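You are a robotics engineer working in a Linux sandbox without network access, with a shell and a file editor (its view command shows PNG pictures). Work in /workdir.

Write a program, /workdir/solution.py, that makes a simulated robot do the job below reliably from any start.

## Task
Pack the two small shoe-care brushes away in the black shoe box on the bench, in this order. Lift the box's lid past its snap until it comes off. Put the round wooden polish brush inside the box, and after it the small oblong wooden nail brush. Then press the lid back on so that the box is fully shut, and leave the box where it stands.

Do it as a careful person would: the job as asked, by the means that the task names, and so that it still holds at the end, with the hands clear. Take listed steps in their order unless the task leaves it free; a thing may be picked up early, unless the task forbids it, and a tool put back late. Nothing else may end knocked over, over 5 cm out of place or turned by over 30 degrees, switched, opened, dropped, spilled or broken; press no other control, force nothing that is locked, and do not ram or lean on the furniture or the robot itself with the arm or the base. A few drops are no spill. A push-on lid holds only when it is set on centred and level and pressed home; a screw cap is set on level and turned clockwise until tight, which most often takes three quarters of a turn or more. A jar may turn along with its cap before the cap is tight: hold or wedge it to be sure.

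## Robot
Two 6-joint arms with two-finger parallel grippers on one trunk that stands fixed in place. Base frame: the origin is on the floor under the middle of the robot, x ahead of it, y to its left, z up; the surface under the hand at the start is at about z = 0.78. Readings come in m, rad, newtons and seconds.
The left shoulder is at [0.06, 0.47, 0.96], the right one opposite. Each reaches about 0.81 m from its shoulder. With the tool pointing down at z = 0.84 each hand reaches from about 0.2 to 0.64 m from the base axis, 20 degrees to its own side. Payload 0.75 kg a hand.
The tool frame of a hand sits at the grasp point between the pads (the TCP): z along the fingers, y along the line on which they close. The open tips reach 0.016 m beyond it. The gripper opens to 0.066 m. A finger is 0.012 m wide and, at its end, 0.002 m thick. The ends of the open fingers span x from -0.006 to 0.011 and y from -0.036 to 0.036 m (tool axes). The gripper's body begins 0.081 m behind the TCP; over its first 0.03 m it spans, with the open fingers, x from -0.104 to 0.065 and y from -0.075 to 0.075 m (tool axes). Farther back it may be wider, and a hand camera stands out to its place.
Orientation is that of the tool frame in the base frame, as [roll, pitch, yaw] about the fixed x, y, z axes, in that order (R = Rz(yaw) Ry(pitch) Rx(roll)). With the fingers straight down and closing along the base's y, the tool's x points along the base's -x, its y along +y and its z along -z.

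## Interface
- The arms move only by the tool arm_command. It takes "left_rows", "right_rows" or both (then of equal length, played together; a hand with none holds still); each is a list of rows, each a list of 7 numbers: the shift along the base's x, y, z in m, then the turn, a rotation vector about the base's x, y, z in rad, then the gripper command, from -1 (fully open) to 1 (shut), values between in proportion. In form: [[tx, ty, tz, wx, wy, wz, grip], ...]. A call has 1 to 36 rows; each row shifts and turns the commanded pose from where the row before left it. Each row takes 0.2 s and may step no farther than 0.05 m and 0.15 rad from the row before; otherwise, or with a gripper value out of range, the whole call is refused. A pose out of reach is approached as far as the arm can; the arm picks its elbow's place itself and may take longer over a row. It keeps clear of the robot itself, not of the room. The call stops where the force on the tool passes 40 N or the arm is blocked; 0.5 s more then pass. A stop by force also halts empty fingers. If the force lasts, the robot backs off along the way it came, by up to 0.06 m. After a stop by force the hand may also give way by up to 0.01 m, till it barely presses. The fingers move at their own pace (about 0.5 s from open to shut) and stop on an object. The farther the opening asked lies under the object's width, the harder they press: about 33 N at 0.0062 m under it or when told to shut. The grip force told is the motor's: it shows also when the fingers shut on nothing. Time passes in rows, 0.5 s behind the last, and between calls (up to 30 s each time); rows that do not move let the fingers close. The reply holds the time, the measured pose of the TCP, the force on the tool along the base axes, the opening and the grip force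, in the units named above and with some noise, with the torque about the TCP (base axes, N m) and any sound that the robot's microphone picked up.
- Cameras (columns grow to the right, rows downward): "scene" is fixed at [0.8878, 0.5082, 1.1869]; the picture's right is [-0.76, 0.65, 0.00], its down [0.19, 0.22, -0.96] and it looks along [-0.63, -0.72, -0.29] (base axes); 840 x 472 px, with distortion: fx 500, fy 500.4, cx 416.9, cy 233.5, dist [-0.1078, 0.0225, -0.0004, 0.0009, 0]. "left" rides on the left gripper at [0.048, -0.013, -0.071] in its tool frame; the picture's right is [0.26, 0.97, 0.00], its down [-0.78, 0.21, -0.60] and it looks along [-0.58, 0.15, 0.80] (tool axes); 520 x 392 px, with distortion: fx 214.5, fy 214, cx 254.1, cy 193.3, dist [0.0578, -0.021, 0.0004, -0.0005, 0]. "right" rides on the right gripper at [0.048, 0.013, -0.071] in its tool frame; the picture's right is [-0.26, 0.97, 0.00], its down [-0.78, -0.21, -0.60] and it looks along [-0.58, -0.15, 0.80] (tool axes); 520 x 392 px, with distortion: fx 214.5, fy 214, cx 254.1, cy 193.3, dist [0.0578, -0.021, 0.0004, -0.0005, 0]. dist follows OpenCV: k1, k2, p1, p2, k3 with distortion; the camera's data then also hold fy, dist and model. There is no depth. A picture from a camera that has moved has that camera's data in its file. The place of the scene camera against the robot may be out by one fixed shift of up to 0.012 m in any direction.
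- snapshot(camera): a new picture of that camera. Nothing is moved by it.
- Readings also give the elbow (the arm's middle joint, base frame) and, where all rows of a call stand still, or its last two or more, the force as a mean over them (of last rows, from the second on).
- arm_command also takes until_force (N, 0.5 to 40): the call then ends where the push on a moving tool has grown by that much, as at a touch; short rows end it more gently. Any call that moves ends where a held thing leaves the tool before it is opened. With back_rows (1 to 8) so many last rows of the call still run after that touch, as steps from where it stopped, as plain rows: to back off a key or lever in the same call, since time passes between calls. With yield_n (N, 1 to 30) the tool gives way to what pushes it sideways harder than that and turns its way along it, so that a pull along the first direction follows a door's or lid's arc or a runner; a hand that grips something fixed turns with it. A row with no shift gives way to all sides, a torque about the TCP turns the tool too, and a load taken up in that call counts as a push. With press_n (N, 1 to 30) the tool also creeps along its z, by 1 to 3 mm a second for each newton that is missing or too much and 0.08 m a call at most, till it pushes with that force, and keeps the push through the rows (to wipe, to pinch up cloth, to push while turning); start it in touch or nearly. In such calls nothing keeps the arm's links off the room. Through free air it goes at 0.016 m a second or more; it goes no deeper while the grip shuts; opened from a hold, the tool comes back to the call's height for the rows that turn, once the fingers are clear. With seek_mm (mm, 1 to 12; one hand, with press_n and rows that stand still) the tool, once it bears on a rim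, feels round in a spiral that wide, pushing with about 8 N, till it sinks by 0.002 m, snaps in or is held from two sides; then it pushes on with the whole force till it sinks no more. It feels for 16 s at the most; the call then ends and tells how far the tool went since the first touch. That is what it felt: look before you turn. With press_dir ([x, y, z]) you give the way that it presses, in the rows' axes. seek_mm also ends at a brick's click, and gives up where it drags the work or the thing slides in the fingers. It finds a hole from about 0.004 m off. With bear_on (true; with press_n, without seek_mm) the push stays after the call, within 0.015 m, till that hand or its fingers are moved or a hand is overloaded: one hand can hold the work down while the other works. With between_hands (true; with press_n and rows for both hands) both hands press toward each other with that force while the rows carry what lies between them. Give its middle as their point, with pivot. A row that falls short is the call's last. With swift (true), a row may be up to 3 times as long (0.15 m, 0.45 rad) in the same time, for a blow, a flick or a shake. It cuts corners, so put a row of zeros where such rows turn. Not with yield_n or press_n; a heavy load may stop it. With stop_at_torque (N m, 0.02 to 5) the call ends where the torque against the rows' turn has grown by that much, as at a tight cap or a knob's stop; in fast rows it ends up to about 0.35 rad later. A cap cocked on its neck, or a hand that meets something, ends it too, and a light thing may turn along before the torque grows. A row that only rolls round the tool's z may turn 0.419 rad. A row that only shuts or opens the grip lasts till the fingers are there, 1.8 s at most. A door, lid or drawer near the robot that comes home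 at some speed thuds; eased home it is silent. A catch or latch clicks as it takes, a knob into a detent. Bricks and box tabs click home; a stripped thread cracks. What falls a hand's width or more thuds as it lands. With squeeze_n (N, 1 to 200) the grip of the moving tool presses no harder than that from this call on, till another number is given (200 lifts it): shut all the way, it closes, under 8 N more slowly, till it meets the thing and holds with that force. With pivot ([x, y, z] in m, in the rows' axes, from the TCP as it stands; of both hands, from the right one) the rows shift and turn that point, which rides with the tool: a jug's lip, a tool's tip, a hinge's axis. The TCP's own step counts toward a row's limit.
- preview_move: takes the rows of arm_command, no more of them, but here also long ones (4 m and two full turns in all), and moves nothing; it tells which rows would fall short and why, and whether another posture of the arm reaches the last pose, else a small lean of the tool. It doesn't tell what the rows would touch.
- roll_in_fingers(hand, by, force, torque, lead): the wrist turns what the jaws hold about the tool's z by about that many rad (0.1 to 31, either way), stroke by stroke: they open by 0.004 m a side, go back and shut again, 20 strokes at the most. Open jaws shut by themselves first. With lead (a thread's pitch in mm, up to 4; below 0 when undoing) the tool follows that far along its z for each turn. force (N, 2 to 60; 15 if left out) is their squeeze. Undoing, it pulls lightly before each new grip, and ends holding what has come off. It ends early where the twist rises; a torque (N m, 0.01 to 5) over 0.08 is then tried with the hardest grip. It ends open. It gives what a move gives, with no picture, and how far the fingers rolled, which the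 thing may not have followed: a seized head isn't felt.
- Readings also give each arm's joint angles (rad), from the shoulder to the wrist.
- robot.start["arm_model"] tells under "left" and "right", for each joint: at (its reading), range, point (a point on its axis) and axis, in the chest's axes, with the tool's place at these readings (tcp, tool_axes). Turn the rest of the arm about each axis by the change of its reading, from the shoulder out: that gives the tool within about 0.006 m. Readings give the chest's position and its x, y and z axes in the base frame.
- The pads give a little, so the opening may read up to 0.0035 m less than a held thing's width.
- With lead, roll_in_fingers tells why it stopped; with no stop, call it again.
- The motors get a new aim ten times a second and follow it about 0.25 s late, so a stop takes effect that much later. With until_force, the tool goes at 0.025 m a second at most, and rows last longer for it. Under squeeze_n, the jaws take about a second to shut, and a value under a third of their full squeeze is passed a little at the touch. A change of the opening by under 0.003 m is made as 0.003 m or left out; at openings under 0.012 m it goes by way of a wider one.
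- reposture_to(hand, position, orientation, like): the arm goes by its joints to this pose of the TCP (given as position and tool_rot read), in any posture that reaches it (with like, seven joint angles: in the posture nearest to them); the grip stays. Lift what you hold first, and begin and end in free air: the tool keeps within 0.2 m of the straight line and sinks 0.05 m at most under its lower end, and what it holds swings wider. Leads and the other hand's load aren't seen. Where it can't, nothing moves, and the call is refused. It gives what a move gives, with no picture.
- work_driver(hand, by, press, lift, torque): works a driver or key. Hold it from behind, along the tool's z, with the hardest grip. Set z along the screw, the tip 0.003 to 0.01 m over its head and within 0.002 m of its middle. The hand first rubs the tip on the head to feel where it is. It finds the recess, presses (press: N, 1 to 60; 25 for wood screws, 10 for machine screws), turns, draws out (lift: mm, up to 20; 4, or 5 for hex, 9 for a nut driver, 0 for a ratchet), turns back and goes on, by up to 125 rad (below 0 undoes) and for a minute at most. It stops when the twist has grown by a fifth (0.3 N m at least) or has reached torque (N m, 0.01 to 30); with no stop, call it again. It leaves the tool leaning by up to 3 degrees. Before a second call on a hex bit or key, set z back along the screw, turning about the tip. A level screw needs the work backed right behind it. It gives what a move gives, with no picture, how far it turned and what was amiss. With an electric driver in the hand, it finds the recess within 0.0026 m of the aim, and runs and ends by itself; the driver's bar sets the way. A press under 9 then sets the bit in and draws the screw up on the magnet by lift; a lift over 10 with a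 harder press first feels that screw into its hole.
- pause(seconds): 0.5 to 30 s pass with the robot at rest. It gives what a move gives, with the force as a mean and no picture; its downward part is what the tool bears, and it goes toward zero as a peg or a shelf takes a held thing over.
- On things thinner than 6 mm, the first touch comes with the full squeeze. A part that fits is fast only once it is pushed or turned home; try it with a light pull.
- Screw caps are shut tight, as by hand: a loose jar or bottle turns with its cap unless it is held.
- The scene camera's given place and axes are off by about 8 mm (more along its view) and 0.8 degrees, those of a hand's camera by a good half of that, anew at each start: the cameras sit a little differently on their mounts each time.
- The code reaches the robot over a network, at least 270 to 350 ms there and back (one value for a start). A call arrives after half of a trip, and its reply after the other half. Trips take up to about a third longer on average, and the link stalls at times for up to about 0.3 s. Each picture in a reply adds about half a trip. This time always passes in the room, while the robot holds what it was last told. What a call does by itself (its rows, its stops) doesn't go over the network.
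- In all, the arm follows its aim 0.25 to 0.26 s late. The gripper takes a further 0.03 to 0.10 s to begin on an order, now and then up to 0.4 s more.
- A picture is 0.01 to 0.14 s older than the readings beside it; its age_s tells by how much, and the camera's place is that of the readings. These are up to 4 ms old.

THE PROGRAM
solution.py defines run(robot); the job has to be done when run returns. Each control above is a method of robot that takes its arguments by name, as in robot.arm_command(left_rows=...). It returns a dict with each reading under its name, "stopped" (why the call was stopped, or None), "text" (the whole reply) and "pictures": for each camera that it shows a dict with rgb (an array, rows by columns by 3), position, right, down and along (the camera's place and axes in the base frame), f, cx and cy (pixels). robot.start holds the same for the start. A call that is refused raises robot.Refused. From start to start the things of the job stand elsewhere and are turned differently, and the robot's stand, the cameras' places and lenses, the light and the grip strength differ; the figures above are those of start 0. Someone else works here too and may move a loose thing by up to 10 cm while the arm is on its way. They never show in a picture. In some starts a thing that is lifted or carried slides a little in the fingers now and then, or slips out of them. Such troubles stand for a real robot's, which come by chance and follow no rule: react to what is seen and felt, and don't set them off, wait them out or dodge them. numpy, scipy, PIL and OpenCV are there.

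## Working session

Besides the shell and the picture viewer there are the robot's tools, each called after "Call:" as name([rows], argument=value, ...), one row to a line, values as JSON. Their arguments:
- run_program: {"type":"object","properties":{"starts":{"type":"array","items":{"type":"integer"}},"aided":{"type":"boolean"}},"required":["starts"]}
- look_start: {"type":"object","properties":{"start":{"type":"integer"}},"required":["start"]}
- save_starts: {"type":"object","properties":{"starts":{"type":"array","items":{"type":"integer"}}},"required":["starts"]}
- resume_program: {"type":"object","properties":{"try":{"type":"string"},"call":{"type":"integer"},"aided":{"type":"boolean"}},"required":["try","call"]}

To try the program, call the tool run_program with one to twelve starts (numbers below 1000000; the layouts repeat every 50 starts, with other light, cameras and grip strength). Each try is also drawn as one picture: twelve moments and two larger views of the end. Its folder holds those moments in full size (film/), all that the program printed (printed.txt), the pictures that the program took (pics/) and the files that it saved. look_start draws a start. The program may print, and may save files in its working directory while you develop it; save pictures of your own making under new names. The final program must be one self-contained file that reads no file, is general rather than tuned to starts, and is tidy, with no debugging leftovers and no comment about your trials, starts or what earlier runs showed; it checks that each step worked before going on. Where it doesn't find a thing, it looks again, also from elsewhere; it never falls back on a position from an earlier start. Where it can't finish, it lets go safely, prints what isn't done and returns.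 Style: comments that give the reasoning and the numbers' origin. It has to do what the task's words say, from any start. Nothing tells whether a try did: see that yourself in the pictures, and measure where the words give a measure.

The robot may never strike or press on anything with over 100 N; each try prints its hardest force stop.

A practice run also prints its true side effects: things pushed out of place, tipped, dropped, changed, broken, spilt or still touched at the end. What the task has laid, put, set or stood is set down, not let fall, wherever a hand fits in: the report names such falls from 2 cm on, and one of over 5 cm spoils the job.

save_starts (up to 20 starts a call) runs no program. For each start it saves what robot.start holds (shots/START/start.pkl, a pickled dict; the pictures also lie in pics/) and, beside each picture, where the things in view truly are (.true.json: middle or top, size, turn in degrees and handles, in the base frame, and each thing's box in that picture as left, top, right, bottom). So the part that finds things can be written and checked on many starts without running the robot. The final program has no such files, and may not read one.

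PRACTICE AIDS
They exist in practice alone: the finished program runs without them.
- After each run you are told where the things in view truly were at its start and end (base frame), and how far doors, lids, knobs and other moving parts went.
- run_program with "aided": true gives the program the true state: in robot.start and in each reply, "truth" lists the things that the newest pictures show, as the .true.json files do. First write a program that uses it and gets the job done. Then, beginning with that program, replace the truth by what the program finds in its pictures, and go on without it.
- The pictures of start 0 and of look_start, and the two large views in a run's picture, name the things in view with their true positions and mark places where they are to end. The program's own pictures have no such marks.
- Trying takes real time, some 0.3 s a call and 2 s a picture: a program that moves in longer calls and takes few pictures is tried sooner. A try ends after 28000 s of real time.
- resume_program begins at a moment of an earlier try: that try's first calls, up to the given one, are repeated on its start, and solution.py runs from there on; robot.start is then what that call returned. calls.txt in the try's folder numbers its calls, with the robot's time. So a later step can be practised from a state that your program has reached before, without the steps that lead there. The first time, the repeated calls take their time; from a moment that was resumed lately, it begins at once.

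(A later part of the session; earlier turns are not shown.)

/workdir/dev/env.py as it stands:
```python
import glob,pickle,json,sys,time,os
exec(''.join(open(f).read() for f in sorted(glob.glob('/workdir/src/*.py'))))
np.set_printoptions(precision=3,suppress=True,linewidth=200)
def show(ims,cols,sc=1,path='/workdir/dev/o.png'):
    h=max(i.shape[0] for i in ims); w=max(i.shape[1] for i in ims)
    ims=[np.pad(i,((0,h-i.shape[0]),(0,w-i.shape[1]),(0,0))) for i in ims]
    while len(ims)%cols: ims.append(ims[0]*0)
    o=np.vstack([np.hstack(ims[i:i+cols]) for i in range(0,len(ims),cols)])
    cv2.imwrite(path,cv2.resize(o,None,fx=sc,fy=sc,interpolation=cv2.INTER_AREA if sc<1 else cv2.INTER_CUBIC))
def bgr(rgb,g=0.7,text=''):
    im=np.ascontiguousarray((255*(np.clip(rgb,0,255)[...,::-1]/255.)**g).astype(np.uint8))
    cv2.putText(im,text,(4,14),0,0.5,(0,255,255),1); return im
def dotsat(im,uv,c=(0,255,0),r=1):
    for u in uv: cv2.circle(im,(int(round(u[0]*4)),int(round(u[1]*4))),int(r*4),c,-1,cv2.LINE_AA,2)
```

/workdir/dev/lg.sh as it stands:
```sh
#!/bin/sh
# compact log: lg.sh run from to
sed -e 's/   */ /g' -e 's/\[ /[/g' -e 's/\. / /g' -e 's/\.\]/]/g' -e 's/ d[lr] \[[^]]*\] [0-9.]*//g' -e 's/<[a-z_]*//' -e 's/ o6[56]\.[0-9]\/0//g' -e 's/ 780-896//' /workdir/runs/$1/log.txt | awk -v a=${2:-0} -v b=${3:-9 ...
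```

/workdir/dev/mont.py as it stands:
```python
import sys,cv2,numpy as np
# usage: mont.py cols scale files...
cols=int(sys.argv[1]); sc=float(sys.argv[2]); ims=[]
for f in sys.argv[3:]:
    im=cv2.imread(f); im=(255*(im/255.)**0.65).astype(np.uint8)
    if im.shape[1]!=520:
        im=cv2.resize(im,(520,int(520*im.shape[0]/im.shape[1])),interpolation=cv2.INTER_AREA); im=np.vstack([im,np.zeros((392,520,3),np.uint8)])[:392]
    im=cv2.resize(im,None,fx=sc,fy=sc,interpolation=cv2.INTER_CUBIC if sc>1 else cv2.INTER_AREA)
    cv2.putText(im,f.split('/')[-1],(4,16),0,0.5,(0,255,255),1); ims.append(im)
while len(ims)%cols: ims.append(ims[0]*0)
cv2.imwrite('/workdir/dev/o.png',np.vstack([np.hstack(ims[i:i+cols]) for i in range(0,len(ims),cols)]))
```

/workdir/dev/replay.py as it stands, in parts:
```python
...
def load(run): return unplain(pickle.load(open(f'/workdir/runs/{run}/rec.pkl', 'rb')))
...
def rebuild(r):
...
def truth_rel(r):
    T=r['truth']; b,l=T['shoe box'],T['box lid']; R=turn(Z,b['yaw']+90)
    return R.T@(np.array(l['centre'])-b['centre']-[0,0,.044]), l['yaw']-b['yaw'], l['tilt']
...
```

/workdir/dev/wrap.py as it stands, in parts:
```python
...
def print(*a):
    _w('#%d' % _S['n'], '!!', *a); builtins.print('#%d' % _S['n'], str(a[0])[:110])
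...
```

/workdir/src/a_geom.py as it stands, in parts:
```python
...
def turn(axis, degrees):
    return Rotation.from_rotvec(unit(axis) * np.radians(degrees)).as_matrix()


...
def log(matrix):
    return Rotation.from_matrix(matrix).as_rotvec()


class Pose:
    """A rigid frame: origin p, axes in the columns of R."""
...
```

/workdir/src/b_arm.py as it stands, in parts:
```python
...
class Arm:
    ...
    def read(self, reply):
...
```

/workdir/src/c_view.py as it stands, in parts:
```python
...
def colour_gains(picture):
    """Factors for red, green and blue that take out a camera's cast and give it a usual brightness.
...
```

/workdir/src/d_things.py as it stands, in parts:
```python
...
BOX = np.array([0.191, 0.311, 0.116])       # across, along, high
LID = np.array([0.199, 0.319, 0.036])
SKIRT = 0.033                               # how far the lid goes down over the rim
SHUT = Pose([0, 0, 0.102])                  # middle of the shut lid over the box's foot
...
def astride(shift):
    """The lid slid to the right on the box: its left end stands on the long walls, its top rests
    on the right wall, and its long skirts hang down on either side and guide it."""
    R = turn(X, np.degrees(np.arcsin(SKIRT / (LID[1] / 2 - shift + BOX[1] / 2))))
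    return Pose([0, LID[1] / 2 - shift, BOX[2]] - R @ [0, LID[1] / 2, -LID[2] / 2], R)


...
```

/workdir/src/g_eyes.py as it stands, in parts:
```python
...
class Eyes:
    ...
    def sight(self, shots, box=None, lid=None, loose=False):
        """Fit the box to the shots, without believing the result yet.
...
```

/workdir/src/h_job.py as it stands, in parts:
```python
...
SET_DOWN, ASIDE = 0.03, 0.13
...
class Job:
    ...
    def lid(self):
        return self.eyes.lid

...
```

Call:
run_program(starts=[201,202,206,212,207,210,213,215,216,217], aided=true)

```text
start 201: the program ran to its end; ended at 434 s after 193 calls; force stops 0; side effects: polish brush was dropped, not set down; round polish brush was let fall 16 cm into its place; picture: runs/038_start201/film.png
truly, at the start (base frame, m): shoe box middle [0.46, -0.05, 0.838], turned -90.0 degrees; round polish brush middle [0.542, 0.164, 0.811], turned 26.0 degrees; nail brush middle [0.268, 0.145, 0.797], turned 22.0 degrees; box lid middle [0.46, -0.05, 0.882], turned -90.0 degrees
truly, at the end (base frame, m): shoe box middle [0.466, -0.039, 0.838], turned -88.0 degrees; box lid middle [0.466, -0.039, 0.882], turned -89.0 degrees; right bench drawer middle [0.447, -0.46, 0.672], slid to 0.0 (shut 0.0, open 0.32); left bench drawer middle [0.448, 0.2, 0.672], slid to 0.0 (shut 0.0, open 0.32)
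truly, parts that move: right bench drawer slides from 0 (shut) to 320 (open) mm: 0 at the start, 0 to 0 on the way, 0 at the end; left bench drawer slides from 0 (shut) to 320 (open) mm: 0 at the start, 0 to 0 on the way, 0 at the end
{'lid': ('lift_lid', 0, 0.8), 'round': ('travel', 0, 0.6), 'nail': ('travel', 0, 0.3)}
#40 Setback: the held thing left the tool
#116 Setback: the held thing left the tool
#146 Setback: the held thing left the tool
#193 Done.

start 202: the program ran to its end; ended at 523 s after 253 calls; force stops 0; side effects: shoe box was pushed out of place; picture: runs/038_start202/film.png
truly, at the start (base frame, m): shoe box middle [0.46, -0.1, 0.838], turned -90.0 degrees; round polish brush middle [0.579, 0.183, 0.811], turned -55.0 degrees; nail brush middle [0.299, 0.2, 0.797], turned 173.0 degrees; box lid middle [0.46, -0.1, 0.882], turned -90.0 degrees
truly, at the end (base frame, m): shoe box middle [0.461, -0.048, 0.838], turned -89.0 degrees; box lid middle [0.461, -0.048, 0.882], turned -89.0 degrees
truly, parts that move: left bench drawer slides from 0 (shut) to 320 (open) mm: 0 at the start, 0 to 0 on the way, 0 at the end
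{'lid': ('lift_lid', 0, 0.9), 'round': ('travel', 0, 0.4), 'nail': ('pick', 0, 0.7)}
#38 Setback: the held thing left the tool
#41 Setback: the lid is not seen on the box
#52 Setback: the shoe box was not found
#72 Setback: the lid is not loose between the fingers
#86 Setback: the lid is not loose between the fingers
#89 Setback: the lid is not seen on the box
#100 Setback: the shoe box was not found
#170 Setback: the held thing left the tool
#204 Setback: the held thing left the tool
#253 Done.

start 206: the program ran to its end; ended at 490 s after 216 calls; force stops 0; side effects: polish brush was dropped, not set down; round polish brush was let fall 16 cm into its place; picture: runs/038_start206/film.png
truly, at the start (base frame, m): shoe box middle [0.51, -0.1, 0.838], turned -90.0 degrees; round polish brush middle [0.575, 0.17, 0.811], turned 170.0 degrees; nail brush middle [0.367, 0.073, 0.797], turned 69.0 degrees; box lid middle [0.51, -0.1, 0.882], turned -90.0 degrees
truly, at the end (base frame, m): shoe box middle [0.512, -0.095, 0.838], turned -90.0 degrees; box lid middle [0.512, -0.095, 0.882], turned -90.0 degrees; right bench drawer middle [0.498, -0.51, 0.672], slid to 0.0 (shut 0.0, open 0.32); left bench drawer middle [0.498, 0.15, 0.672], slid to 0.0 (shut 0.0, open 0.32)
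truly, parts that move: right bench drawer slides from 0 (shut) to 320 (open) mm: 0 at the start, 0 to 0 on the way, 0 at the end; left bench drawer slides from 0 (shut) to 320 (open) mm: 0 at the start, 0 to 0 on the way, 0 at the end
{'lid': ('slide_lid_aside', 0, 0.5), 'round': ('travel', 0, 0.7), 'nail': ('travel', 0, 0.2)}
#65 Setback: the held thing left the tool
#102 Setback: the held thing left the tool
#128 Setback: the fingers missed the round polish brush
#170 Setback: the held thing left the tool
#216 Done.

start 212: the program ran to its end; ended at 500 s after 223 calls; force stops 0; side effects: polish brush was dropped, not set down; round polish brush was let fall 17 cm into its place; picture: runs/038_start212/film.png
truly, at the start (base frame, m): shoe box middle [0.46, -0.05, 0.838], turned -90.0 degrees; round polish brush middle [0.626, 0.158, 0.811], turned -107.0 degrees; nail brush middle [0.305, 0.202, 0.797], turned -180.0 degrees; box lid middle [0.46, -0.05, 0.882], turned -90.0 degrees
truly, at the end (base frame, m): shoe box middle [0.468, -0.037, 0.838], turned -87.0 degrees; box lid middle [0.468, -0.037, 0.882], turned -87.0 degrees
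truly, parts that move: right bench drawer slides from 0 (shut) to 320 (open) mm: 0 at the start, 0 to 0 on the way, 0 at the end
{'lid': ('guide_lid_down', 2, 0.9), 'round': ('travel', 0, 0.9), 'nail': ('pick', 0, 0.8)}
#43 Setback: the held thing left the tool
#115 Setback: the held thing left the tool
#130 Setback: the fingers missed the round polish brush
#142 Setback: the round polish brush is not where it was
#175 Setback: the held thing left the tool
#223 Done.

start 207: the program ran to its end; ended at 573 s after 315 calls; force stops 0; side effects: shoe box was pushed out of place; picture: runs/038_start207/film.png
truly, at the start (base frame, m): shoe box middle [0.46, -0.05, 0.838], turned -90.0 degrees; round polish brush middle [0.565, 0.31, 0.811], turned -26.0 degrees; nail brush middle [0.4, 0.277, 0.797], turned 147.0 degrees; box lid middle [0.46, -0.05, 0.882], turned -90.0 degrees; black school shoe middle [0.61, 0.438, 0.822], turned -89.0 degrees
truly, at the end (base frame, m): shoe box middle [0.48, 0.074, 0.838], turned -90.0 degrees; box lid middle [0.48, 0.074, 0.882], turned -90.0 degrees
{'lid': ('lift_lid', 0, 0.7), 'round': ('pick', 0, 0.7), 'nail': ('travel', 0, 0.8)}
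#38 Setback: the held thing left the tool
#52 Setback: the lid is not loose between the fingers
#67 Setback: the lid is not loose between the fingers
#83 Setback: the lid is not loose between the fingers
#96 Setback: the box is not where it was
#117 Setback: the box is not where it was
#139 Setback: the box is not where it was
#160 Setback: the box is not where it was
#229 Setback: the held thing left the tool
#266 Setback: the held thing left the tool
#315 Done.

start 210: the program ran to its end; ended at 483 s after 241 calls; force stops 0; side effects: sole brush was dropped, not set down; round polish brush was let fall 3 cm into its place; nail brush was let fall 16 cm into its place; picture: runs/038_start210/film.png
truly, at the start (base frame, m): shoe box middle [0.46, -0.1, 0.838], turned -90.0 degrees; round polish brush middle [0.568, 0.212, 0.811], turned 108.0 degrees; nail brush middle [0.496, 0.119, 0.797], turned 1.0 degrees; box lid middle [0.46, -0.1, 0.882], turned -90.0 degrees
truly, at the end (base frame, m): shoe box middle [0.47, -0.097, 0.838], turned -90.0 degrees; round polish brush middle [0.43, -0.018, 0.805], turned 179.0 degrees; nail brush middle [0.522, 0.005, 0.802], turned -121.0 degrees; box lid middle [0.472, -0.168, 0.945], turned -105.0 degrees; black school shoe middle [0.61, 0.388, 0.822], turned -89.0 degrees; black school shoe middle [0.622, 0.501, 0.823], turned -87.0 degrees
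truly, parts that move: left bench drawer slides from 0 (shut) to 320 (open) mm: 0 at the start, 0 to 0 on the way, 0 at the end; right bench drawer slides from 0 (shut) to 320 (open) mm: 0 at the start, 0 to 0 on the way, 0 at the end
{'lid': ('slide_lid_aside', 0, 0.9), 'round': ('travel', 0, 0.7), 'nail': ('travel', 0, 0.9)}
#64 Setback: the held thing left the tool
#82 Setback: the held thing left the tool
#122 Setback: the held thing left the tool
#141 Setback: the lid is not seen on the box
#152 Setback: the shoe box was not found
#163 Setback: the shoe box was not found
#174 Setback: the shoe box was not found
#185 Setback: the shoe box was not found
#196 Setback: the shoe box was not found
#207 Setback: the shoe box was not found
#218 Setback: the shoe box was not found
#229 Setback: the shoe box was not found
#240 Setback: the shoe box was not found
#241 Not done: press the lid back on

start 213: the program ran to its end; ended at 428 s after 226 calls; force stops 0; side effects: shoe box/cap is still touched; round polish brush was let fall 3 cm into its place; picture: runs/038_start213/film.png
truly, at the start (base frame, m): shoe box middle [0.46, -0.15, 0.838], turned -90.0 degrees; round polish brush middle [0.505, 0.221, 0.811], turned -42.0 degrees; nail brush middle [0.528, 0.106, 0.797], turned -107.0 degrees; box lid middle [0.46, -0.15, 0.882], turned -90.0 degrees
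truly, at the end (base frame, m): shoe box middle [0.468, -0.145, 0.838], turned -91.0 degrees; round polish brush middle [0.441, -0.06, 0.805], turned -125.0 degrees; nail brush middle [0.502, -0.071, 0.801], turned 66.0 degrees; box lid middle [0.325, -0.135, 0.88], turned -129.0 degrees; black school shoe middle [0.61, 0.338, 0.822], turned -89.0 degrees; black school shoe middle [0.622, 0.451, 0.823], turned -87.0 degrees
truly, parts that move: left bench drawer slides from 0 (shut) to 320 (open) mm: 0 at the start, 0 to 0 on the way, 0 at the end
{'lid': ('slide_lid_aside', 0, 0.9), 'round': ('pick', 0, 0.9), 'nail': ('travel', 0, 0.3)}
#62 Setback: the held thing left the tool
#78 Setback: the held thing left the tool
#126 Setback: the lid is not seen on the box
#137 Setback: the shoe box was not found
#148 Setback: the shoe box was not found
#159 Setback: the shoe box was not found
#170 Setback: the shoe box was not found
#181 Setback: the shoe box was not found
#192 Setback: the shoe box was not found
#203 Setback: the shoe box was not found
#214 Setback: the shoe box was not found
#225 Setback: the shoe box was not found
#226 Not done: press the lid back on

start 215: the program ran to its end; ended at 415 s after 198 calls; force stops 0; side effects: none; picture: runs/038_start215/film.png
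truly, at the start (base frame, m): shoe box middle [0.46, -0.1, 0.838], turned -90.0 degrees; round polish brush middle [0.619, 0.138, 0.811], turned 152.0 degrees; nail brush middle [0.379, 0.211, 0.797], turned -96.0 degrees; box lid middle [0.46, -0.1, 0.882], turned -90.0 degrees
truly, at the end (base frame, m): shoe box middle [0.465, -0.096, 0.838], turned -90.0 degrees; box lid middle [0.465, -0.096, 0.882], turned -90.0 degrees; right bench drawer middle [0.447, -0.51, 0.672], slid to 0.0 (shut 0.0, open 0.32); left bench drawer middle [0.448, 0.15, 0.672], slid to 0.0 (shut 0.0, open 0.32)
truly, parts that move: left bench drawer slides from 0 (shut) to 320 (open) mm: 0 at the start, 0 to 0 on the way, 0 at the end; right bench drawer slides from 0 (shut) to 320 (open) mm: 0 at the start, 0 to 0 on the way, 0 at the end
{'lid': ('guide_lid_down', 2, 0.7), 'round': ('pick', 0, 0.5), 'nail': ('travel', 0, 0.5)}
#44 Setback: the held thing left the tool
#98 Setback: the round polish brush is not where it was
#112 Setback: the held thing left the tool
#137 Setback: the held thing left the tool
#149 Setback: stopped in row 4 (left hand): the held thing left the tool
#198 Done.

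start 216: the program ran to its end; ended at 408 s after 192 calls; force stops 0; side effects: sole brush was dropped, not set down; nail brush was let fall 18 cm into its place; picture: runs/038_start216/film.png
truly, at the start (base frame, m): shoe box middle [0.46, -0.1, 0.838], turned -90.0 degrees; round polish brush middle [0.484, 0.155, 0.811], turned -153.0 degrees; nail brush middle [0.369, 0.194, 0.797], turned -52.0 degrees; box lid middle [0.46, -0.1, 0.882], turned -90.0 degrees
truly, at the end (base frame, m): shoe box middle [0.464, -0.101, 0.838], turned -91.0 degrees; box lid middle [0.464, -0.101, 0.882], turned -91.0 degrees
{'lid': ('guide_lid_down', 2, 0.9), 'round': ('pick', 0, 0.7), 'nail': ('travel', 0, 0.9)}
#43 Setback: the held thing left the tool
#98 Setback: the round polish brush is not where it was
#111 Setback: the held thing left the tool
#148 Setback: the held thing left the tool
#192 Done.

start 217: the program ran to its end; ended at 366 s after 163 calls; force stops 0; side effects: polish brush was dropped, not set down; round polish brush was let fall 17 cm into its place; nail brush was let fall 4 cm into its place; picture: runs/038_start217/film.png
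truly, at the start (base frame, m): shoe box middle [0.51, -0.1, 0.838], turned -90.0 degrees; round polish brush middle [0.637, 0.165, 0.811], turned 93.0 degrees; nail brush middle [0.501, 0.193, 0.797], turned 92.0 degrees; crumb of dried mud middle [0.565, -0.77, 0.786], turned -50.0 degrees; box lid middle [0.51, -0.1, 0.882], turned -90.0 degrees; crumb of dried mud middle [0.556, -0.847, 0.787], turned 30.0 degrees; crumb of dried mud middle [0.578, -0.819, 0.785], turned -10.0 degrees
truly, at the end (base frame, m): shoe box middle [0.517, -0.084, 0.838], turned -88.0 degrees; box lid middle [0.517, -0.084, 0.882], turned -88.0 degrees
truly, parts that move: left bench drawer slides from 0 (shut) to 320 (open) mm: 0 at the start, 0 to 0 on the way, 0 at the end; right bench drawer slides from 0 (shut) to 320 (open) mm: 0 at the start, 0 to 0 on the way, 0 at the end
{'lid': ('guide_lid_down', 4, 0.9), 'round': ('travel', 0, 0.8), 'nail': ('travel', 0, 0.8)}
#45 Setback: the held thing left the tool
#81 Setback: the held thing left the tool
#114 Setback: the held thing left the tool
#163 Done.
```

```bash
cd /workdir; F='sight.*lid/seat|!!|after|lid\[|push_lid|pinch'; sh dev/lg.sh 038_start210 57 70 170 | awk -f dev/last.awk | grep -E "$F"| head -20; echo ...;  sh dev/lg.sh 038_start210 123 141 170 | awk -f dev/last.awk | grep -E "$F" | head -20; echo; sh dev/lg.sh 038_start213 57 68 170 | awk -f dev/last.awk | grep -E "$F" | head; echo ...; sh dev/lg.sh 038_start213 108 126 170 | awk -f dev/last.awk | grep -E "$F" | head -20
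```

```text
#58 89s pinch_lid R[446 -304 880] F[11 -2 -5] o35.3/32 | lid[465 -131 896 y-90 t7 860-932]
#59 92s slide_lid_aside R[443 -386 882] F[-12 6 7] o35.3/33 | lid[464 -214 896 y-90 t6 861-932] box[465 -98 838 y-90 t0]
#59 !! SLIP lid
#61 after lid[464 -215 896 y-90 t6 860-932]
#62 98s slide_lid_aside R[442 -388 881] F[-6 3 4] | lid[464 -217 889 y-90 t9 845-932]
#63 99s draw_back R[441 -403 881] F[-12 5 7] | lid[464 -232 889 y-90 t9 845-932]
#64 101s draw_back R[438 -449 880] F[-11 7 7] | lid[464 -279 888 y-90 t9 844-932]
#64 !! Setback: the held thing left the tool
#65 103s travel L[332 13 1076] F[-6 9 -3] R[446 -385 905] F[-13 3 6] | lid[475 -220 905 y-92 t10 856-955]
#67 sight [90 96] [0.9 0.67] s1.4 box [457 -111] y-2.5 lid/seat [11 -121 24] [7.1 7.4 -0.7] | 
#68 110s travel L[251 204 1047] F[8 -11 3] | lid[476 -220 905 y-92 t11 854-956]
end lid[472 -168 945 y-105 t62 781-1109] box[470 -97 838 y-90 t0] round[430 -18 805 y179 t100 770-840] nail[522 5 802 y-121 t90 784-820]
...
#127 273s travel L[340 159 980] F[1 0 7] | lid[479 -221 903 y-92 t12 847-959]
#135 298s travel L[278 25 976] F[1 -1 5] | lid[480 -221 903 y-92 t12 847-959]
#139 313s travel L[334 8 1075] F[-12 20 -10] R[453 -479 905] F[-3 1 5] | lid[477 -309 901 y-89 t8 859-943]
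#141 sight [81 0] [0.94 0 ] s2.2 box [453 -120] y-2.8 lid/seat [4 -159 -2] [12.1 0.1 -0.1] | 
#141 !! Setback: the lid is not seen on the box
end lid[472 -168 945 y-105 t62 781-1109] box[470 -97 838 y-90 t0] round[430 -18 805 y179 t100 770-840] nail[522 5 802 y-121 t90 784-820]

#57 92s slide_lid_aside R[462 -424 882] F[-11 7 7] o34.7/23 | lid[465 -261 897 y-91 t6 863-932]
#57 !! SLIP lid
#59 after lid[466 -262 897 y-91 t6 862-932]
#60 98s slide_lid_aside R[463 -425 881] F[-8 3 6] | lid[466 -263 890 y-91 t9 847-932]
#61 99s draw_back R[462 -440 882] F[-11 7 6] | lid[465 -279 890 y-91 t9 847-932]
#62 101s draw_back R[461 -486 882] F[-11 8 6] | lid[464 -324 890 y-91 t9 848-932]
#62 !! Setback: the held thing left the tool
#63 103s travel L[334 -15 1069] F[-5 8 -1] R[464 -426 906] F[-12 3 4] | lid[471 -272 907 y-92 t8 863-951]
#65 sight [82 106] [0.84 0.79] s0.9 box [467 -152] y-1.1 lid/seat [7 -125 26] [6 5.7 -0.2] | 
#66 110s travel L[248 203 1045] F[9 -13 2] | lid[472 -273 906 y-92 t9 861-952]
...
#118 242s put L[468 -52 870] F[-19 26 -2] o36.4/19 | lid[473 -273 905 y-91 t10 854-955] nail[484 -41 841 y51 t63 789-893]
#124 258s travel L[336 -13 1071] F[0 -2 -8] R[455 -515 904] F[-10 6 7] | lid[468 -357 901 y-95 t8 858-944]
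#126 sight [77 0] [0.93 0 ] s1.2 box [461 -152] y-2.1 lid/seat [1 -154 -1] [11.7 0.1 -0 ] | 
#126 !! Setback: the lid is not seen on the box
end lid[325 -135 880 y-129 t141 751-1010] box[468 -145 838 y-91 t0] round[441 -60 805 y-125 t100 774-836] nail[502 -71 801 y66 t0 784-818]
```

```bash
cd /workdir; F='sight.*lid/seat|!!|after|lid\[|box\['; sh dev/lg.sh 038_start207 33 135 160 | awk -f dev/last.awk | grep -E "$F"| sed 's/ F\[[^]]*\]//g' | head -52
```

```text
#33 54s lift_lid R[445 -223 922] o34.8/32 | lid[468 -49 929 y-90 t3 902-955] box[468 -48 838 y-90 t0]
#33 !! SLIP lid
#35 after lid[471 -46 915 y-90 t4 886-944]
#36 59s lift_lid R[446 -223 924] | lid[472 -47 901 y-90 t10 862-940]
#37 61s draw_back R[445 -238 925] | lid[472 -47 897 y-90 t10 862-932]
#38 !! Setback: the held thing left the tool
#41 sight [46 56] [0.75 0.67] s1.3 box [449 -56] y-1.2 lid/seat [0 0 0] [0 -0 0] | 
#45 71s pinch_lid R[446 -230 885] | lid[473 -46 897 y-90 t10 862-932] box[468 -47 838 y-90 t0]
#46 72s pinch_lid R[445 -221 886] | lid[473 -37 897 y-90 t10 862-932] box[468 -38 838 y-90 t0]
#50 77s lift_lid R[445 -223 885] | lid[473 -36 898 y-90 t10 862-934] box[468 -37 838 y-90 t0]
#51 79s draw_back R[442 -238 886] | lid[473 -36 897 y-90 t10 862-932]
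#52 !! Setback: the lid is not loose between the fingers
#55 sight [47 51] [0.76 0.59] s1.1 box [449 -47] y-1.6 lid/seat [0 0 -0] [0.1 0 -0 ] | 
#59 88s pinch_lid R[443 -222 883] | lid[473 -35 897 y-90 t10 862-932] box[468 -36 838 y-90 t0]
#60 90s pinch_lid R[444 -222 885] | lid[474 -35 897 y-90 t10 862-932]
#61 91s pinch_lid R[445 -213 884] | lid[475 -26 897 y-91 t10 862-932] box[469 -27 838 y-91 t0]
#64 94s pinch_lid R[445 -215 883] o0.0/24 | lid[475 -25 897 y-91 t10 862-932] box[469 -26 838 y-91 t0]
#67 !! Setback: the lid is not loose between the fingers
#70 sight [47 54] [0.75 0.64] s1.4 box [451 -36] y-1.6 lid/seat [0 -0 -0] [-0 0 0] | 
#74 108s pinch_lid R[446 -210 884] | lid[476 -21 897 y-91 t10 862-932] box[469 -23 838 y-91 t0]
#75 108s pinch_lid R[446 -210 883] | box[469 -22 838 y-91 t0]
#77 111s pinch_lid R[447 -200 885] | lid[476 -12 897 y-91 t10 862-932] box[469 -13 838 y-91 t0]
#79 sight [87] [0.56] s4.0 box [451 -27] y-1.9 | lid[476 -11 897 y-91 t10 862-932]
#80 114s pinch_lid R[447 -202 883] o0.0/26 | box[469 -12 838 y-91 t0]
#81 116s lift_lid R[447 -202 883] | lid[476 -11 898 y-91 t10 862-933]
#82 118s draw_back R[446 -217 885] | lid[476 -11 897 y-91 t10 862-932]
#83 !! Setback: the lid is not loose between the fingers
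#86 sight [49 52] [0.79 0.6 ] s1.0 box [454 -23] y-1.8 lid/seat [0 -0 -0] [0.1 0.1 -0 ] | 
#90 128s pinch_lid R[449 -197 884] | lid[476 -6 897 y-91 t10 862-932] box[470 -8 838 y-91 t0]
#91 130s pinch_lid R[449 -186 885] | lid[477 5 897 y-91 t10 862-932] box[470 4 838 y-91 t0]
#96 !! Setback: the box is not where it was
#107 sight [54 50] [0.81 0.57] s1.9 box [455 4] y-1.0 lid/seat [0 -0 -0] [0 0 -0] | 
#111 160s pinch_lid R[451 -170 884] | lid[479 13 897 y-91 t10 862-932] box[471 11 838 y-91 t0]
#112 162s pinch_lid R[453 -160 884] o66.0/1 | lid[480 23 897 y-91 t10 862-932] box[472 22 838 y-91 t0]
#115 165s lift_lid R[454 -159 884] | lid[481 23 897 y-91 t10 862-932]
#117 !! Setback: the box is not where it was
#128 sight [54 52] [0.83 0.6 ] s1.3 box [457 29] y-0.3 lid/seat [0 -0 0] [0.1 0 -0.1] | 
#132 193s pinch_lid R[454 -146 883] | lid[482 30 897 y-91 t10 862-932] box[474 29 838 y-91 t0]
#133 194s pinch_lid R[455 -146 884] | lid[483 30 897 y-90 t10 862-932] box[474 29 838 y-90 t0]
#134 196s pinch_lid R[456 -136 885] | lid[484 41 897 y-91 t10 861-932] box[475 39 838 y-91 t0]
end lid[480 74 882 y-90 t0 864-900] box[480 74 838 y-90 t0] round[502 129 815 y-75 t0 784-846] nail[449 165 802 y-86 t90 784-820]
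```

```bash
cd /workdir; export OMP_NUM_THREADS=1 OPENBLAS_NUM_THREADS=1; cat > dev/t10.py <<'EOF'
# find_lid: guided vs loose fits against the truth
exec(open('/workdir/dev/replay.py').read())
import multiprocessing as mp
cv2.setNumThreads(1)
H=Pose(R=turn(Z,180))
def rolled(side):
    R=turn(Y,side*np.degrees(np.arcsin(SKIRT/BOX[0])))
    return Pose([side*0.004,0,SHUT.p[2]+SKIRT/2-0.001],R)
G=[SHUT,*map(astride,(0,SET_DOWN,.08,ASIDE)),H*astride(.01)*H,rolled(1),rolled(-1)]
names='shut a0 a30 a80 a130 mirr r+ r-'.split()
askew=[Pose([x,y,BOX[2]+LID[2]/4],turn(Z,yaw)@turn(X,5)) for x,y,yaw in itertools.product((-0.035,0,0.035),(-0.09,-0.045,0),(-15,0,15))]
def one(run):
    out=[]; R_=load(run); Gn={sh['arm']:colour_gains(sh['picture']) for sh in R_[0]['shots']}
    for r in R_:
        if r['k'].get('lid') is None or r['loads']['right']: continue
        for sh in r['shots']: sh['picture']=dict(sh['picture'],gains=Gn[sh['arm']])
        e,shots,k=rebuild(r); p,yaw,tilt=truth_rel(r)
        if np.abs(p[:2]).max()>.16 or tilt>25: continue
        g=[e.sight(shots,lid=x) for x in G]; l=max((e.sight(shots,lid=x,loose=True) for x in askew[1::3]+G),key=lambda s:s.merit)
        out.append(dict(run=run,n=r['n'],p=p,yaw=yaw,tilt=tilt,g=[(s.merit,s.shares[1],s.hits[1],s.lid.p,log(s.lid.R)) for s in g],l=(l.merit,l.shares[1],l.hits[1],l.lid.p,log(l.lid.R))))
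    return out
if __name__=='__main__':
    runs=[r for r in sorted(os.listdir('/workdir/runs')) if r[:3] in('036','037','038')]
    with mp.Pool(2) as p: R=sum(p.map(one,runs,1),[])
    pickle.dump(R,open('/tmp/t10.pkl','wb')); print(len(R))
EOF
time python3 dev/t10.py
```

```text
223
real	5m29.734s
user	9m49.097s
sys	0m39.359s
```

```bash
cd /workdir; cat > dev/t10s.py <<'EOF'
import pickle,numpy as np
np.set_printoptions(precision=1,suppress=True,linewidth=200)
R=pickle.load(open('/tmp/t10.pkl','rb')); names='shut a0 a30 a80 a130 mirr r+ r-'.split()
def cls(d):
    p,t=d['p']*1000,d['tilt']
    if t<2 and abs(p[2])<2: return 'shut'
    s=-p[1]; exp_t=np.degrees(np.arcsin(.033/(.315-abs(s)/1000)))
    if abs(p[0])<3.5 and abs(d['yaw'])<2.1 and abs(t-exp_t)<1.3: return 'astr' if s>-3 else 'mirr'
    return 'other'
good=[]
for d in R:
    c=cls(d); m=np.array([g[0] for g in d['g']]); k=m.argmax(); k0=m[:6].argmax(); ratio=d['l'][0]/m.max()
    ok=(c=='shut' and k==0) or (c=='astr' and 1<=k<=4) or (c=='mirr' and k==5)
    if ok: good.append((ratio,d['g'][k][1],m[6:].max()/m[k],d['run'],d['n']))
    else: print(d['run'][:3],d['run'][9:],d['n'],c,np.round(d['p']*1000).astype(int),'y%d t%d'%(d['yaw'],d['tilt']),'| old',names[k0],'%.0f %.2f'%d['g'][k0][:2],'new',names[k],'%.0f %.2f'%d['g'][k][:2],'| loose %.0f %.2f x%.2f'%(*d['l'][:2],ratio),np.round((d['l'][3]-[0,0,.102])*1000).astype(int),np.degrees(d['l'][4]))
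A=np.array([g[:3] for g in good]); print(len(A)); np.set_printoptions(precision=2)
for j,n in enumerate(('ratio','share','rolled/best')): print(n,np.percentile(A[:,j],[0,2,10,50,90,98,100]))
print([('%.2f %.2f'%g[:2],g[3],g[4]) for g in sorted(good)[-5:]])
EOF
python3 dev/t10s.py
```

```text
036 258 141 shut [0 0 0] y0 t0 | old shut 74 0.67 new r+ 78 0.54 | loose 106 0.76 x1.36 [-2 -1  5] [-0.7  0.2  0.1]
037 200 43 other [-12 -25  29] y2 t12 | old a30 42 0.22 new r- 44 0.36 | loose 95 0.78 x2.19 [ -9 -23  28] [ 5.9 -8.   1.2]
037 207 40 other [10  7 30] y1 t12 | old a30 41 0.00 new a30 41 0.00 | loose 64 0.66 x1.56 [11  8 26] [-5.6  9.4  0.8]
037 207 52 other [10  3 30] y1 t12 | old a0 47 0.00 new a0 47 0.00 | loose 73 0.64 x1.55 [11  4 24] [-5.6  7.3  0.5]
037 207 65 other [14  9 30] y1 t12 | old a0 36 0.00 new a0 36 0.00 | loose 93 0.64 x2.57 [13  9 28] [-4.5  9.3  0.8]
037 207 77 other [17 -1 14] y1 t11 | old shut 56 0.49 new shut 56 0.49 | loose 131 0.85 x2.33 [19  3  3] [-0.6  7.1 -0.7]
037 207 90 other [19  0 14] y0 t11 | old a130 28 0.00 new r+ 53 0.68 | loose 127 0.93 x2.41 [22  2  7] [-0.8  8.6 -0.8]
037 208 49 other [-28 -60  25] y2 t13 | old a130 40 0.00 new r- 59 0.27 | loose 139 0.89 x2.36 [-26 -58  24] [ 7.4 -9.9  1.9]
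037 209 41 other [-6  1 15] y0 t10 | old mirr 54 0.36 new r- 97 0.77 | loose 104 0.82 x1.08 [-4  2 16] [-0.  -7.3  0.9]
037 211 45 other [-19 -31  28] y3 t12 | old a130 34 0.00 new r- 45 0.33 | loose 123 0.98 x2.74 [-16 -30  26] [ 5.9 -8.7  1.5]
037 212 45 other [-21 -33  27] y3 t12 | old a130 28 0.00 new r- 44 0.39 | loose 99 0.78 x2.24 [-17 -31  26] [ 6.3 -9.3  1.6]
037 212 58 other [-21 -33  27] y3 t12 | old a30 70 0.57 new r- 72 0.43 | loose 115 0.83 x1.60 [-19 -30  27] [ 6.5 -8.3  1.5]
037 212 74 other [-21 -33  27] y3 t12 | old a30 56 0.60 new a30 56 0.60 | loose 84 0.82 x1.50 [-20 -30  21] [ 7.1 -8.4  2.3]
037 212 92 other [ -22 -140   16] y2 t15 | old a130 58 0.22 new a130 58 0.22 | loose 105 0.69 x1.81 [ -16 -134    6] [11.7 -4.9  2.3]
037 212 189 other [ -22 -139   16] y2 t15 | old a80 45 0.10 new a80 45 0.10 | loose 105 0.63 x2.33 [ -15 -139   17] [10.6 -6.6  0.4]
037 212 222 other [ -22 -139   16] y2 t15 | old a130 56 0.15 new a130 56 0.15 | loose 108 0.57 x1.92 [ -14 -140   17] [ 9.9 -5.9 -0.7]
038 202 41 other [-3  3 29] y0 t10 | old mirr 59 0.32 new mirr 59 0.32 | loose 92 0.74 x1.55 [-1  3 26] [-5.8 -8.3  0. ]
038 202 60 other [-3  3 29] y0 t10 | old shut 75 0.64 new shut 75 0.64 | loose 106 0.71 x1.42 [ 1  5 27] [-6.5 -6.9 -0.5]
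038 202 75 other [-2  2 28] y0 t9 | old shut 59 0.52 new shut 59 0.52 | loose 71 0.41 x1.19 [-19 -14  13] [3.  2.1 2.2]
038 207 41 other [ 4  1 15] y0 t10 | old shut 72 0.67 new r+ 112 0.95 | loose 117 0.97 x1.05 [ 6  3 11] [-0.4  8.7 -0.5]
038 207 55 other [ 5  1 15] y0 t10 | old shut 66 0.59 new r+ 84 0.78 | loose 107 0.95 x1.27 [7 3 7] [-1.1  7.4 -1.1]
038 207 70 other [ 6  1 15] y0 t10 | old shut 69 0.64 new r+ 92 0.77 | loose 116 0.97 x1.27 [7 2 7] [-0.8  7.4 -0.9]
038 207 86 other [ 7  1 15] y0 t10 | old shut 70 0.60 new r+ 97 0.76 | loose 110 0.93 x1.13 [7 1 5] [-1.3  8.  -1.2]
038 207 107 other [ 7  1 15] y0 t10 | old shut 72 0.57 new r+ 126 0.95 | loose 133 1.00 x1.05 [ 8  2 12] [-0.1  8.7 -0.4]
038 207 128 other [ 9  1 15] y0 t10 | old shut 76 0.60 new r+ 123 0.94 | loose 133 1.00 x1.08 [ 9  1 12] [ 0.1  8.6 -0.3]
038 207 150 other [ 9  1 15] y0 t10 | old shut 74 0.58 new r+ 121 0.93 | loose 131 0.99 x1.08 [ 9 -1 12] [-0.4  8.3 -0.4]
038 207 171 other [11  1 15] y0 t10 | old shut 68 0.53 new r+ 108 0.83 | loose 116 0.91 x1.07 [ 6 -4 13] [ 0.4  9.  -0.2]
038 210 67 other [  10 -122   23] y-2 t10 | old a80 72 0.00 new a80 72 0.00 | loose 145 0.66 x2.01 [  11 -121   24] [ 7.2  7.5 -0.7]
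038 212 46 other [-19 -32  28] y3 t12 | old a0 31 0.40 new r- 37 0.39 | loose 108 0.82 x2.91 [-28 -31  28] [ 6.2 -9.7  0.2]
038 213 65 other [   6 -127   24] y-1 t9 | old a130 73 0.00 new a130 73 0.00 | loose 152 0.79 x2.08 [   7 -125   26] [ 6.   5.7 -0.2]
038 215 47 other [-22 -33  27] y2 t13 | old a30 41 0.27 new r- 46 0.27 | loose 154 0.97 x3.32 [-21 -32  26] [ 6.3 -9.8  1.9]
038 216 46 other [-17 -32  28] y2 t12 | old a30 44 0.11 new a30 44 0.11 | loose 125 0.88 x2.87 [-13 -32  27] [ 6.  -8.6  0.6]
191
ratio [0.73 0.94 0.98 1.05 1.16 1.24 1.43]
share [0.   0.67 0.71 0.78 0.87 0.95 0.98]
rolled/best [0.1  0.14 0.19 0.56 0.81 0.91 0.96]
[('1.24 0.86', '037_start205', 171), ('1.24 0.84', '038_start217', 24), ('1.34 0.70', '037_start202', 56), ('1.37 0.84', '036_start304', 24), ('1.43 0.71', '037_start202', 251)]
```

```bash
cd /workdir; sh dev/lg.sh 038_start215 134 160 170 | grep -v -E "sight|miss" | sed 's/ F\[[^]]*\]//g' | head -32; echo; sh dev/lg.sh 038_start206 116 146 170 | grep -v -E "sight|miss " | head -30
```

```text
#134 255s travel L[405 187 997] o35.3/28 | nail[404 161 987 y-92 t8 963-1011]
#134 !! SLIP nail
#135 >> ['heard: thud']
#136 after nail[331 155 797 y-79 t180 780-814]
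#137 260s put L[405 186 1004] o0.0/22 | 
#137 !! Setback: the held thing left the tool
#138 264s travel L[248 199 1041] | 
#139 brushes nail0 [324 156 780] y98 s0.86 v0.89
#140 270s travel L[348 154 979] | 
#141 brushes nail0 [330 153 780] y100 s1.06 v1.00
#142 283s travel L[320 202 880] | 
#143 brushes~ nail0 [329 154 780] y97 s0.84 v0.79
#144 288s pick L[322 195 848] | 
#145 brushes~ nail0 [330 152 780] y100 s0.71 v0.62
#146 291s pick L[327 184 805] o60.1/0 | 
#147 292s pick L[327 182 806] o60.1/0 | 
#148 293s pick L[326 182 806] o35.3/28 | nail[332 155 797 y-80 t180 780-815]
#149 >> ['stopped in row 4 (left hand): the held thing left the tool; the commanded pose is now the measured one']
#149 296s pick L[327 181 847] o0.0/20 | nail[337 171 797 y-86 t180 780-814]
#149 !! Setback: stopped in row 4 (left hand): the held thing left the tool
#150 301s travel L[251 192 1040] | 
#151 brushes nail0 [331 170 780] y95 s1.02 v1.00
#152 308s travel L[354 164 980] | 
#153 brushes nail0 [336 163 780] y89 s1.03 v1.00
#154 320s travel L[346 223 873] | 
#155 brushes~ nail0 [339 176 780] y90 s0.95 v1.00
#156 325s pick L[343 219 845] | 
#157 brushes~ nail0 [337 172 779] y90 s0.82 v0.78
#158 328s pick L[338 203 803] o59.8/0 | 
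#159 330s pick L[337 203 803] o37.1/28 | nail[338 170 797 y-88 t180 780-814]
#160 331s pick L[338 203 842] o36.4/26 | nail[337 170 836 y-89 t178 818-854]
#160 place hand [476 14 836] brush [486 -10 818] tilt 40 stretch 0.583

#116 brushes nail0 [369 72 780] y69 s1.04 v0.99
#117 222s travel L[620 145 977] F[-3 2 4] | 
#118 brushes 
#119 226s travel L[357 55 985] F[3 -2 6] | 
#120 brushes roun0 [356 52 780] y2 s0.78 v0.95
#121 234s travel L[335 50 910] F[2 -3 5] | 
#122 brushes~ roun0 [356 49 780] y10 s0.66 v1.00
#123 237s pick L[345 55 883] F[8 -16 -1] | 
#124 brushes~ roun0 [362 50 780] y11 s0.61 v1.00
#125 240s pick L[355 56 834] F[2 -3 7] o57.0/1 | 
#126 242s pick L[357 52 835] F[-4 8 4] o57.0/0 | nail[368 72 797 y69 t0 780-814]
#127 243s pick L[357 50 835] F[-6 9 2] o0.0/26 | 
#128 246s pick L[356 49 836] F[-2 2 5] | nail[367 75 797 y69 t2 780-815]
#128 !! Setback: the fingers missed the round polish brush
#129 253s travel L[253 198 1042] F[9 -11 4] | nail[368 75 797 y68 t0 780-814]
#130 brushes 
#131 258s travel L[544 146 970] F[4 -2 6] | 
#132 brushes 
#133 265s travel L[348 135 983] F[2 0 7] | 
#134 brushes nail0 [368 72 780] y70 s1.03 v0.95 nail0 [592 279 780] y90 s0.55 v1.00
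#135 271s travel L[512 289 976] F[3 -1 7] | 
#136 brushes 
#137 276s travel L[532 331 976] F[3 -1 5] | 
#138 brushes 
#139 283s travel L[317 312 984] F[1 1 6] | 
#140 brushes nail0 [368 71 780] y69 s1.03 v1.00
#141 289s travel L[283 72 977] F[1 -1 7] | 
#142 brushes nail0 [368 71 780] y66 s1.13 v1.00
#143 297s travel L[620 138 977] F[1 0 5] | 
#144 brushes 
```

```bash
cd /workdir; python3 dev/mont.py 4 0.7 runs/038_start206/v116*brush.jpg runs/038_start206/v120*brush.jpg runs/038_start206/v122*brush.jpg runs/038_start206/v124*brush.jpg; sh dev/lg.sh 038_start212 116 150 170 | grep -E "brushes|!!|round\[" | sed 's/ F\[[^]]*\]//g' | head -24
```

```text
#117 brushes nail0 [301 195 780] y-2 s1.22 v1.00
#119 brushes nail0 [300 196 780] y0 s1.16 v1.00
#121 brushes 
#123 brushes roun0 [326 197 780] y8 s0.77 v0.98
#125 brushes~ roun0 [320 195 780] y6 s0.65 v1.00
#127 brushes~ roun0 [316 194 779] y14 s0.62 v1.00
#130 !! Setback: the fingers missed the round polish brush
#132 brushes nail0 [299 195 780] y-2 s1.21 v1.00
#134 brushes nail0 [299 195 780] y-2 s1.16 v1.00
#136 brushes 
#138 brushes roun0 [324 198 780] y-11 s0.74 v1.00
#140 brushes~ roun0 [321 193 780] y-11 s0.60 v1.00
#142 brushes~ roun0 [330 199 779] y-11 s0.41 v1.00
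#142 !! Setback: the round polish brush is not where it was
#144 brushes nail0 [301 195 780] y0 s1.20 v1.00
#146 brushes nail0 [298 194 780] y2 s1.15 v1.00
#148 brushes 
#150 brushes nail0 [299 193 780] y-2 s0.88 v0.57
end lid[468 -37 882 y-87 t0 864-900] box[468 -37 838 y-87 t0] round[512 91 805 y114 t100 770-840] nail[424 52 801 y98 t0 784-818]
```

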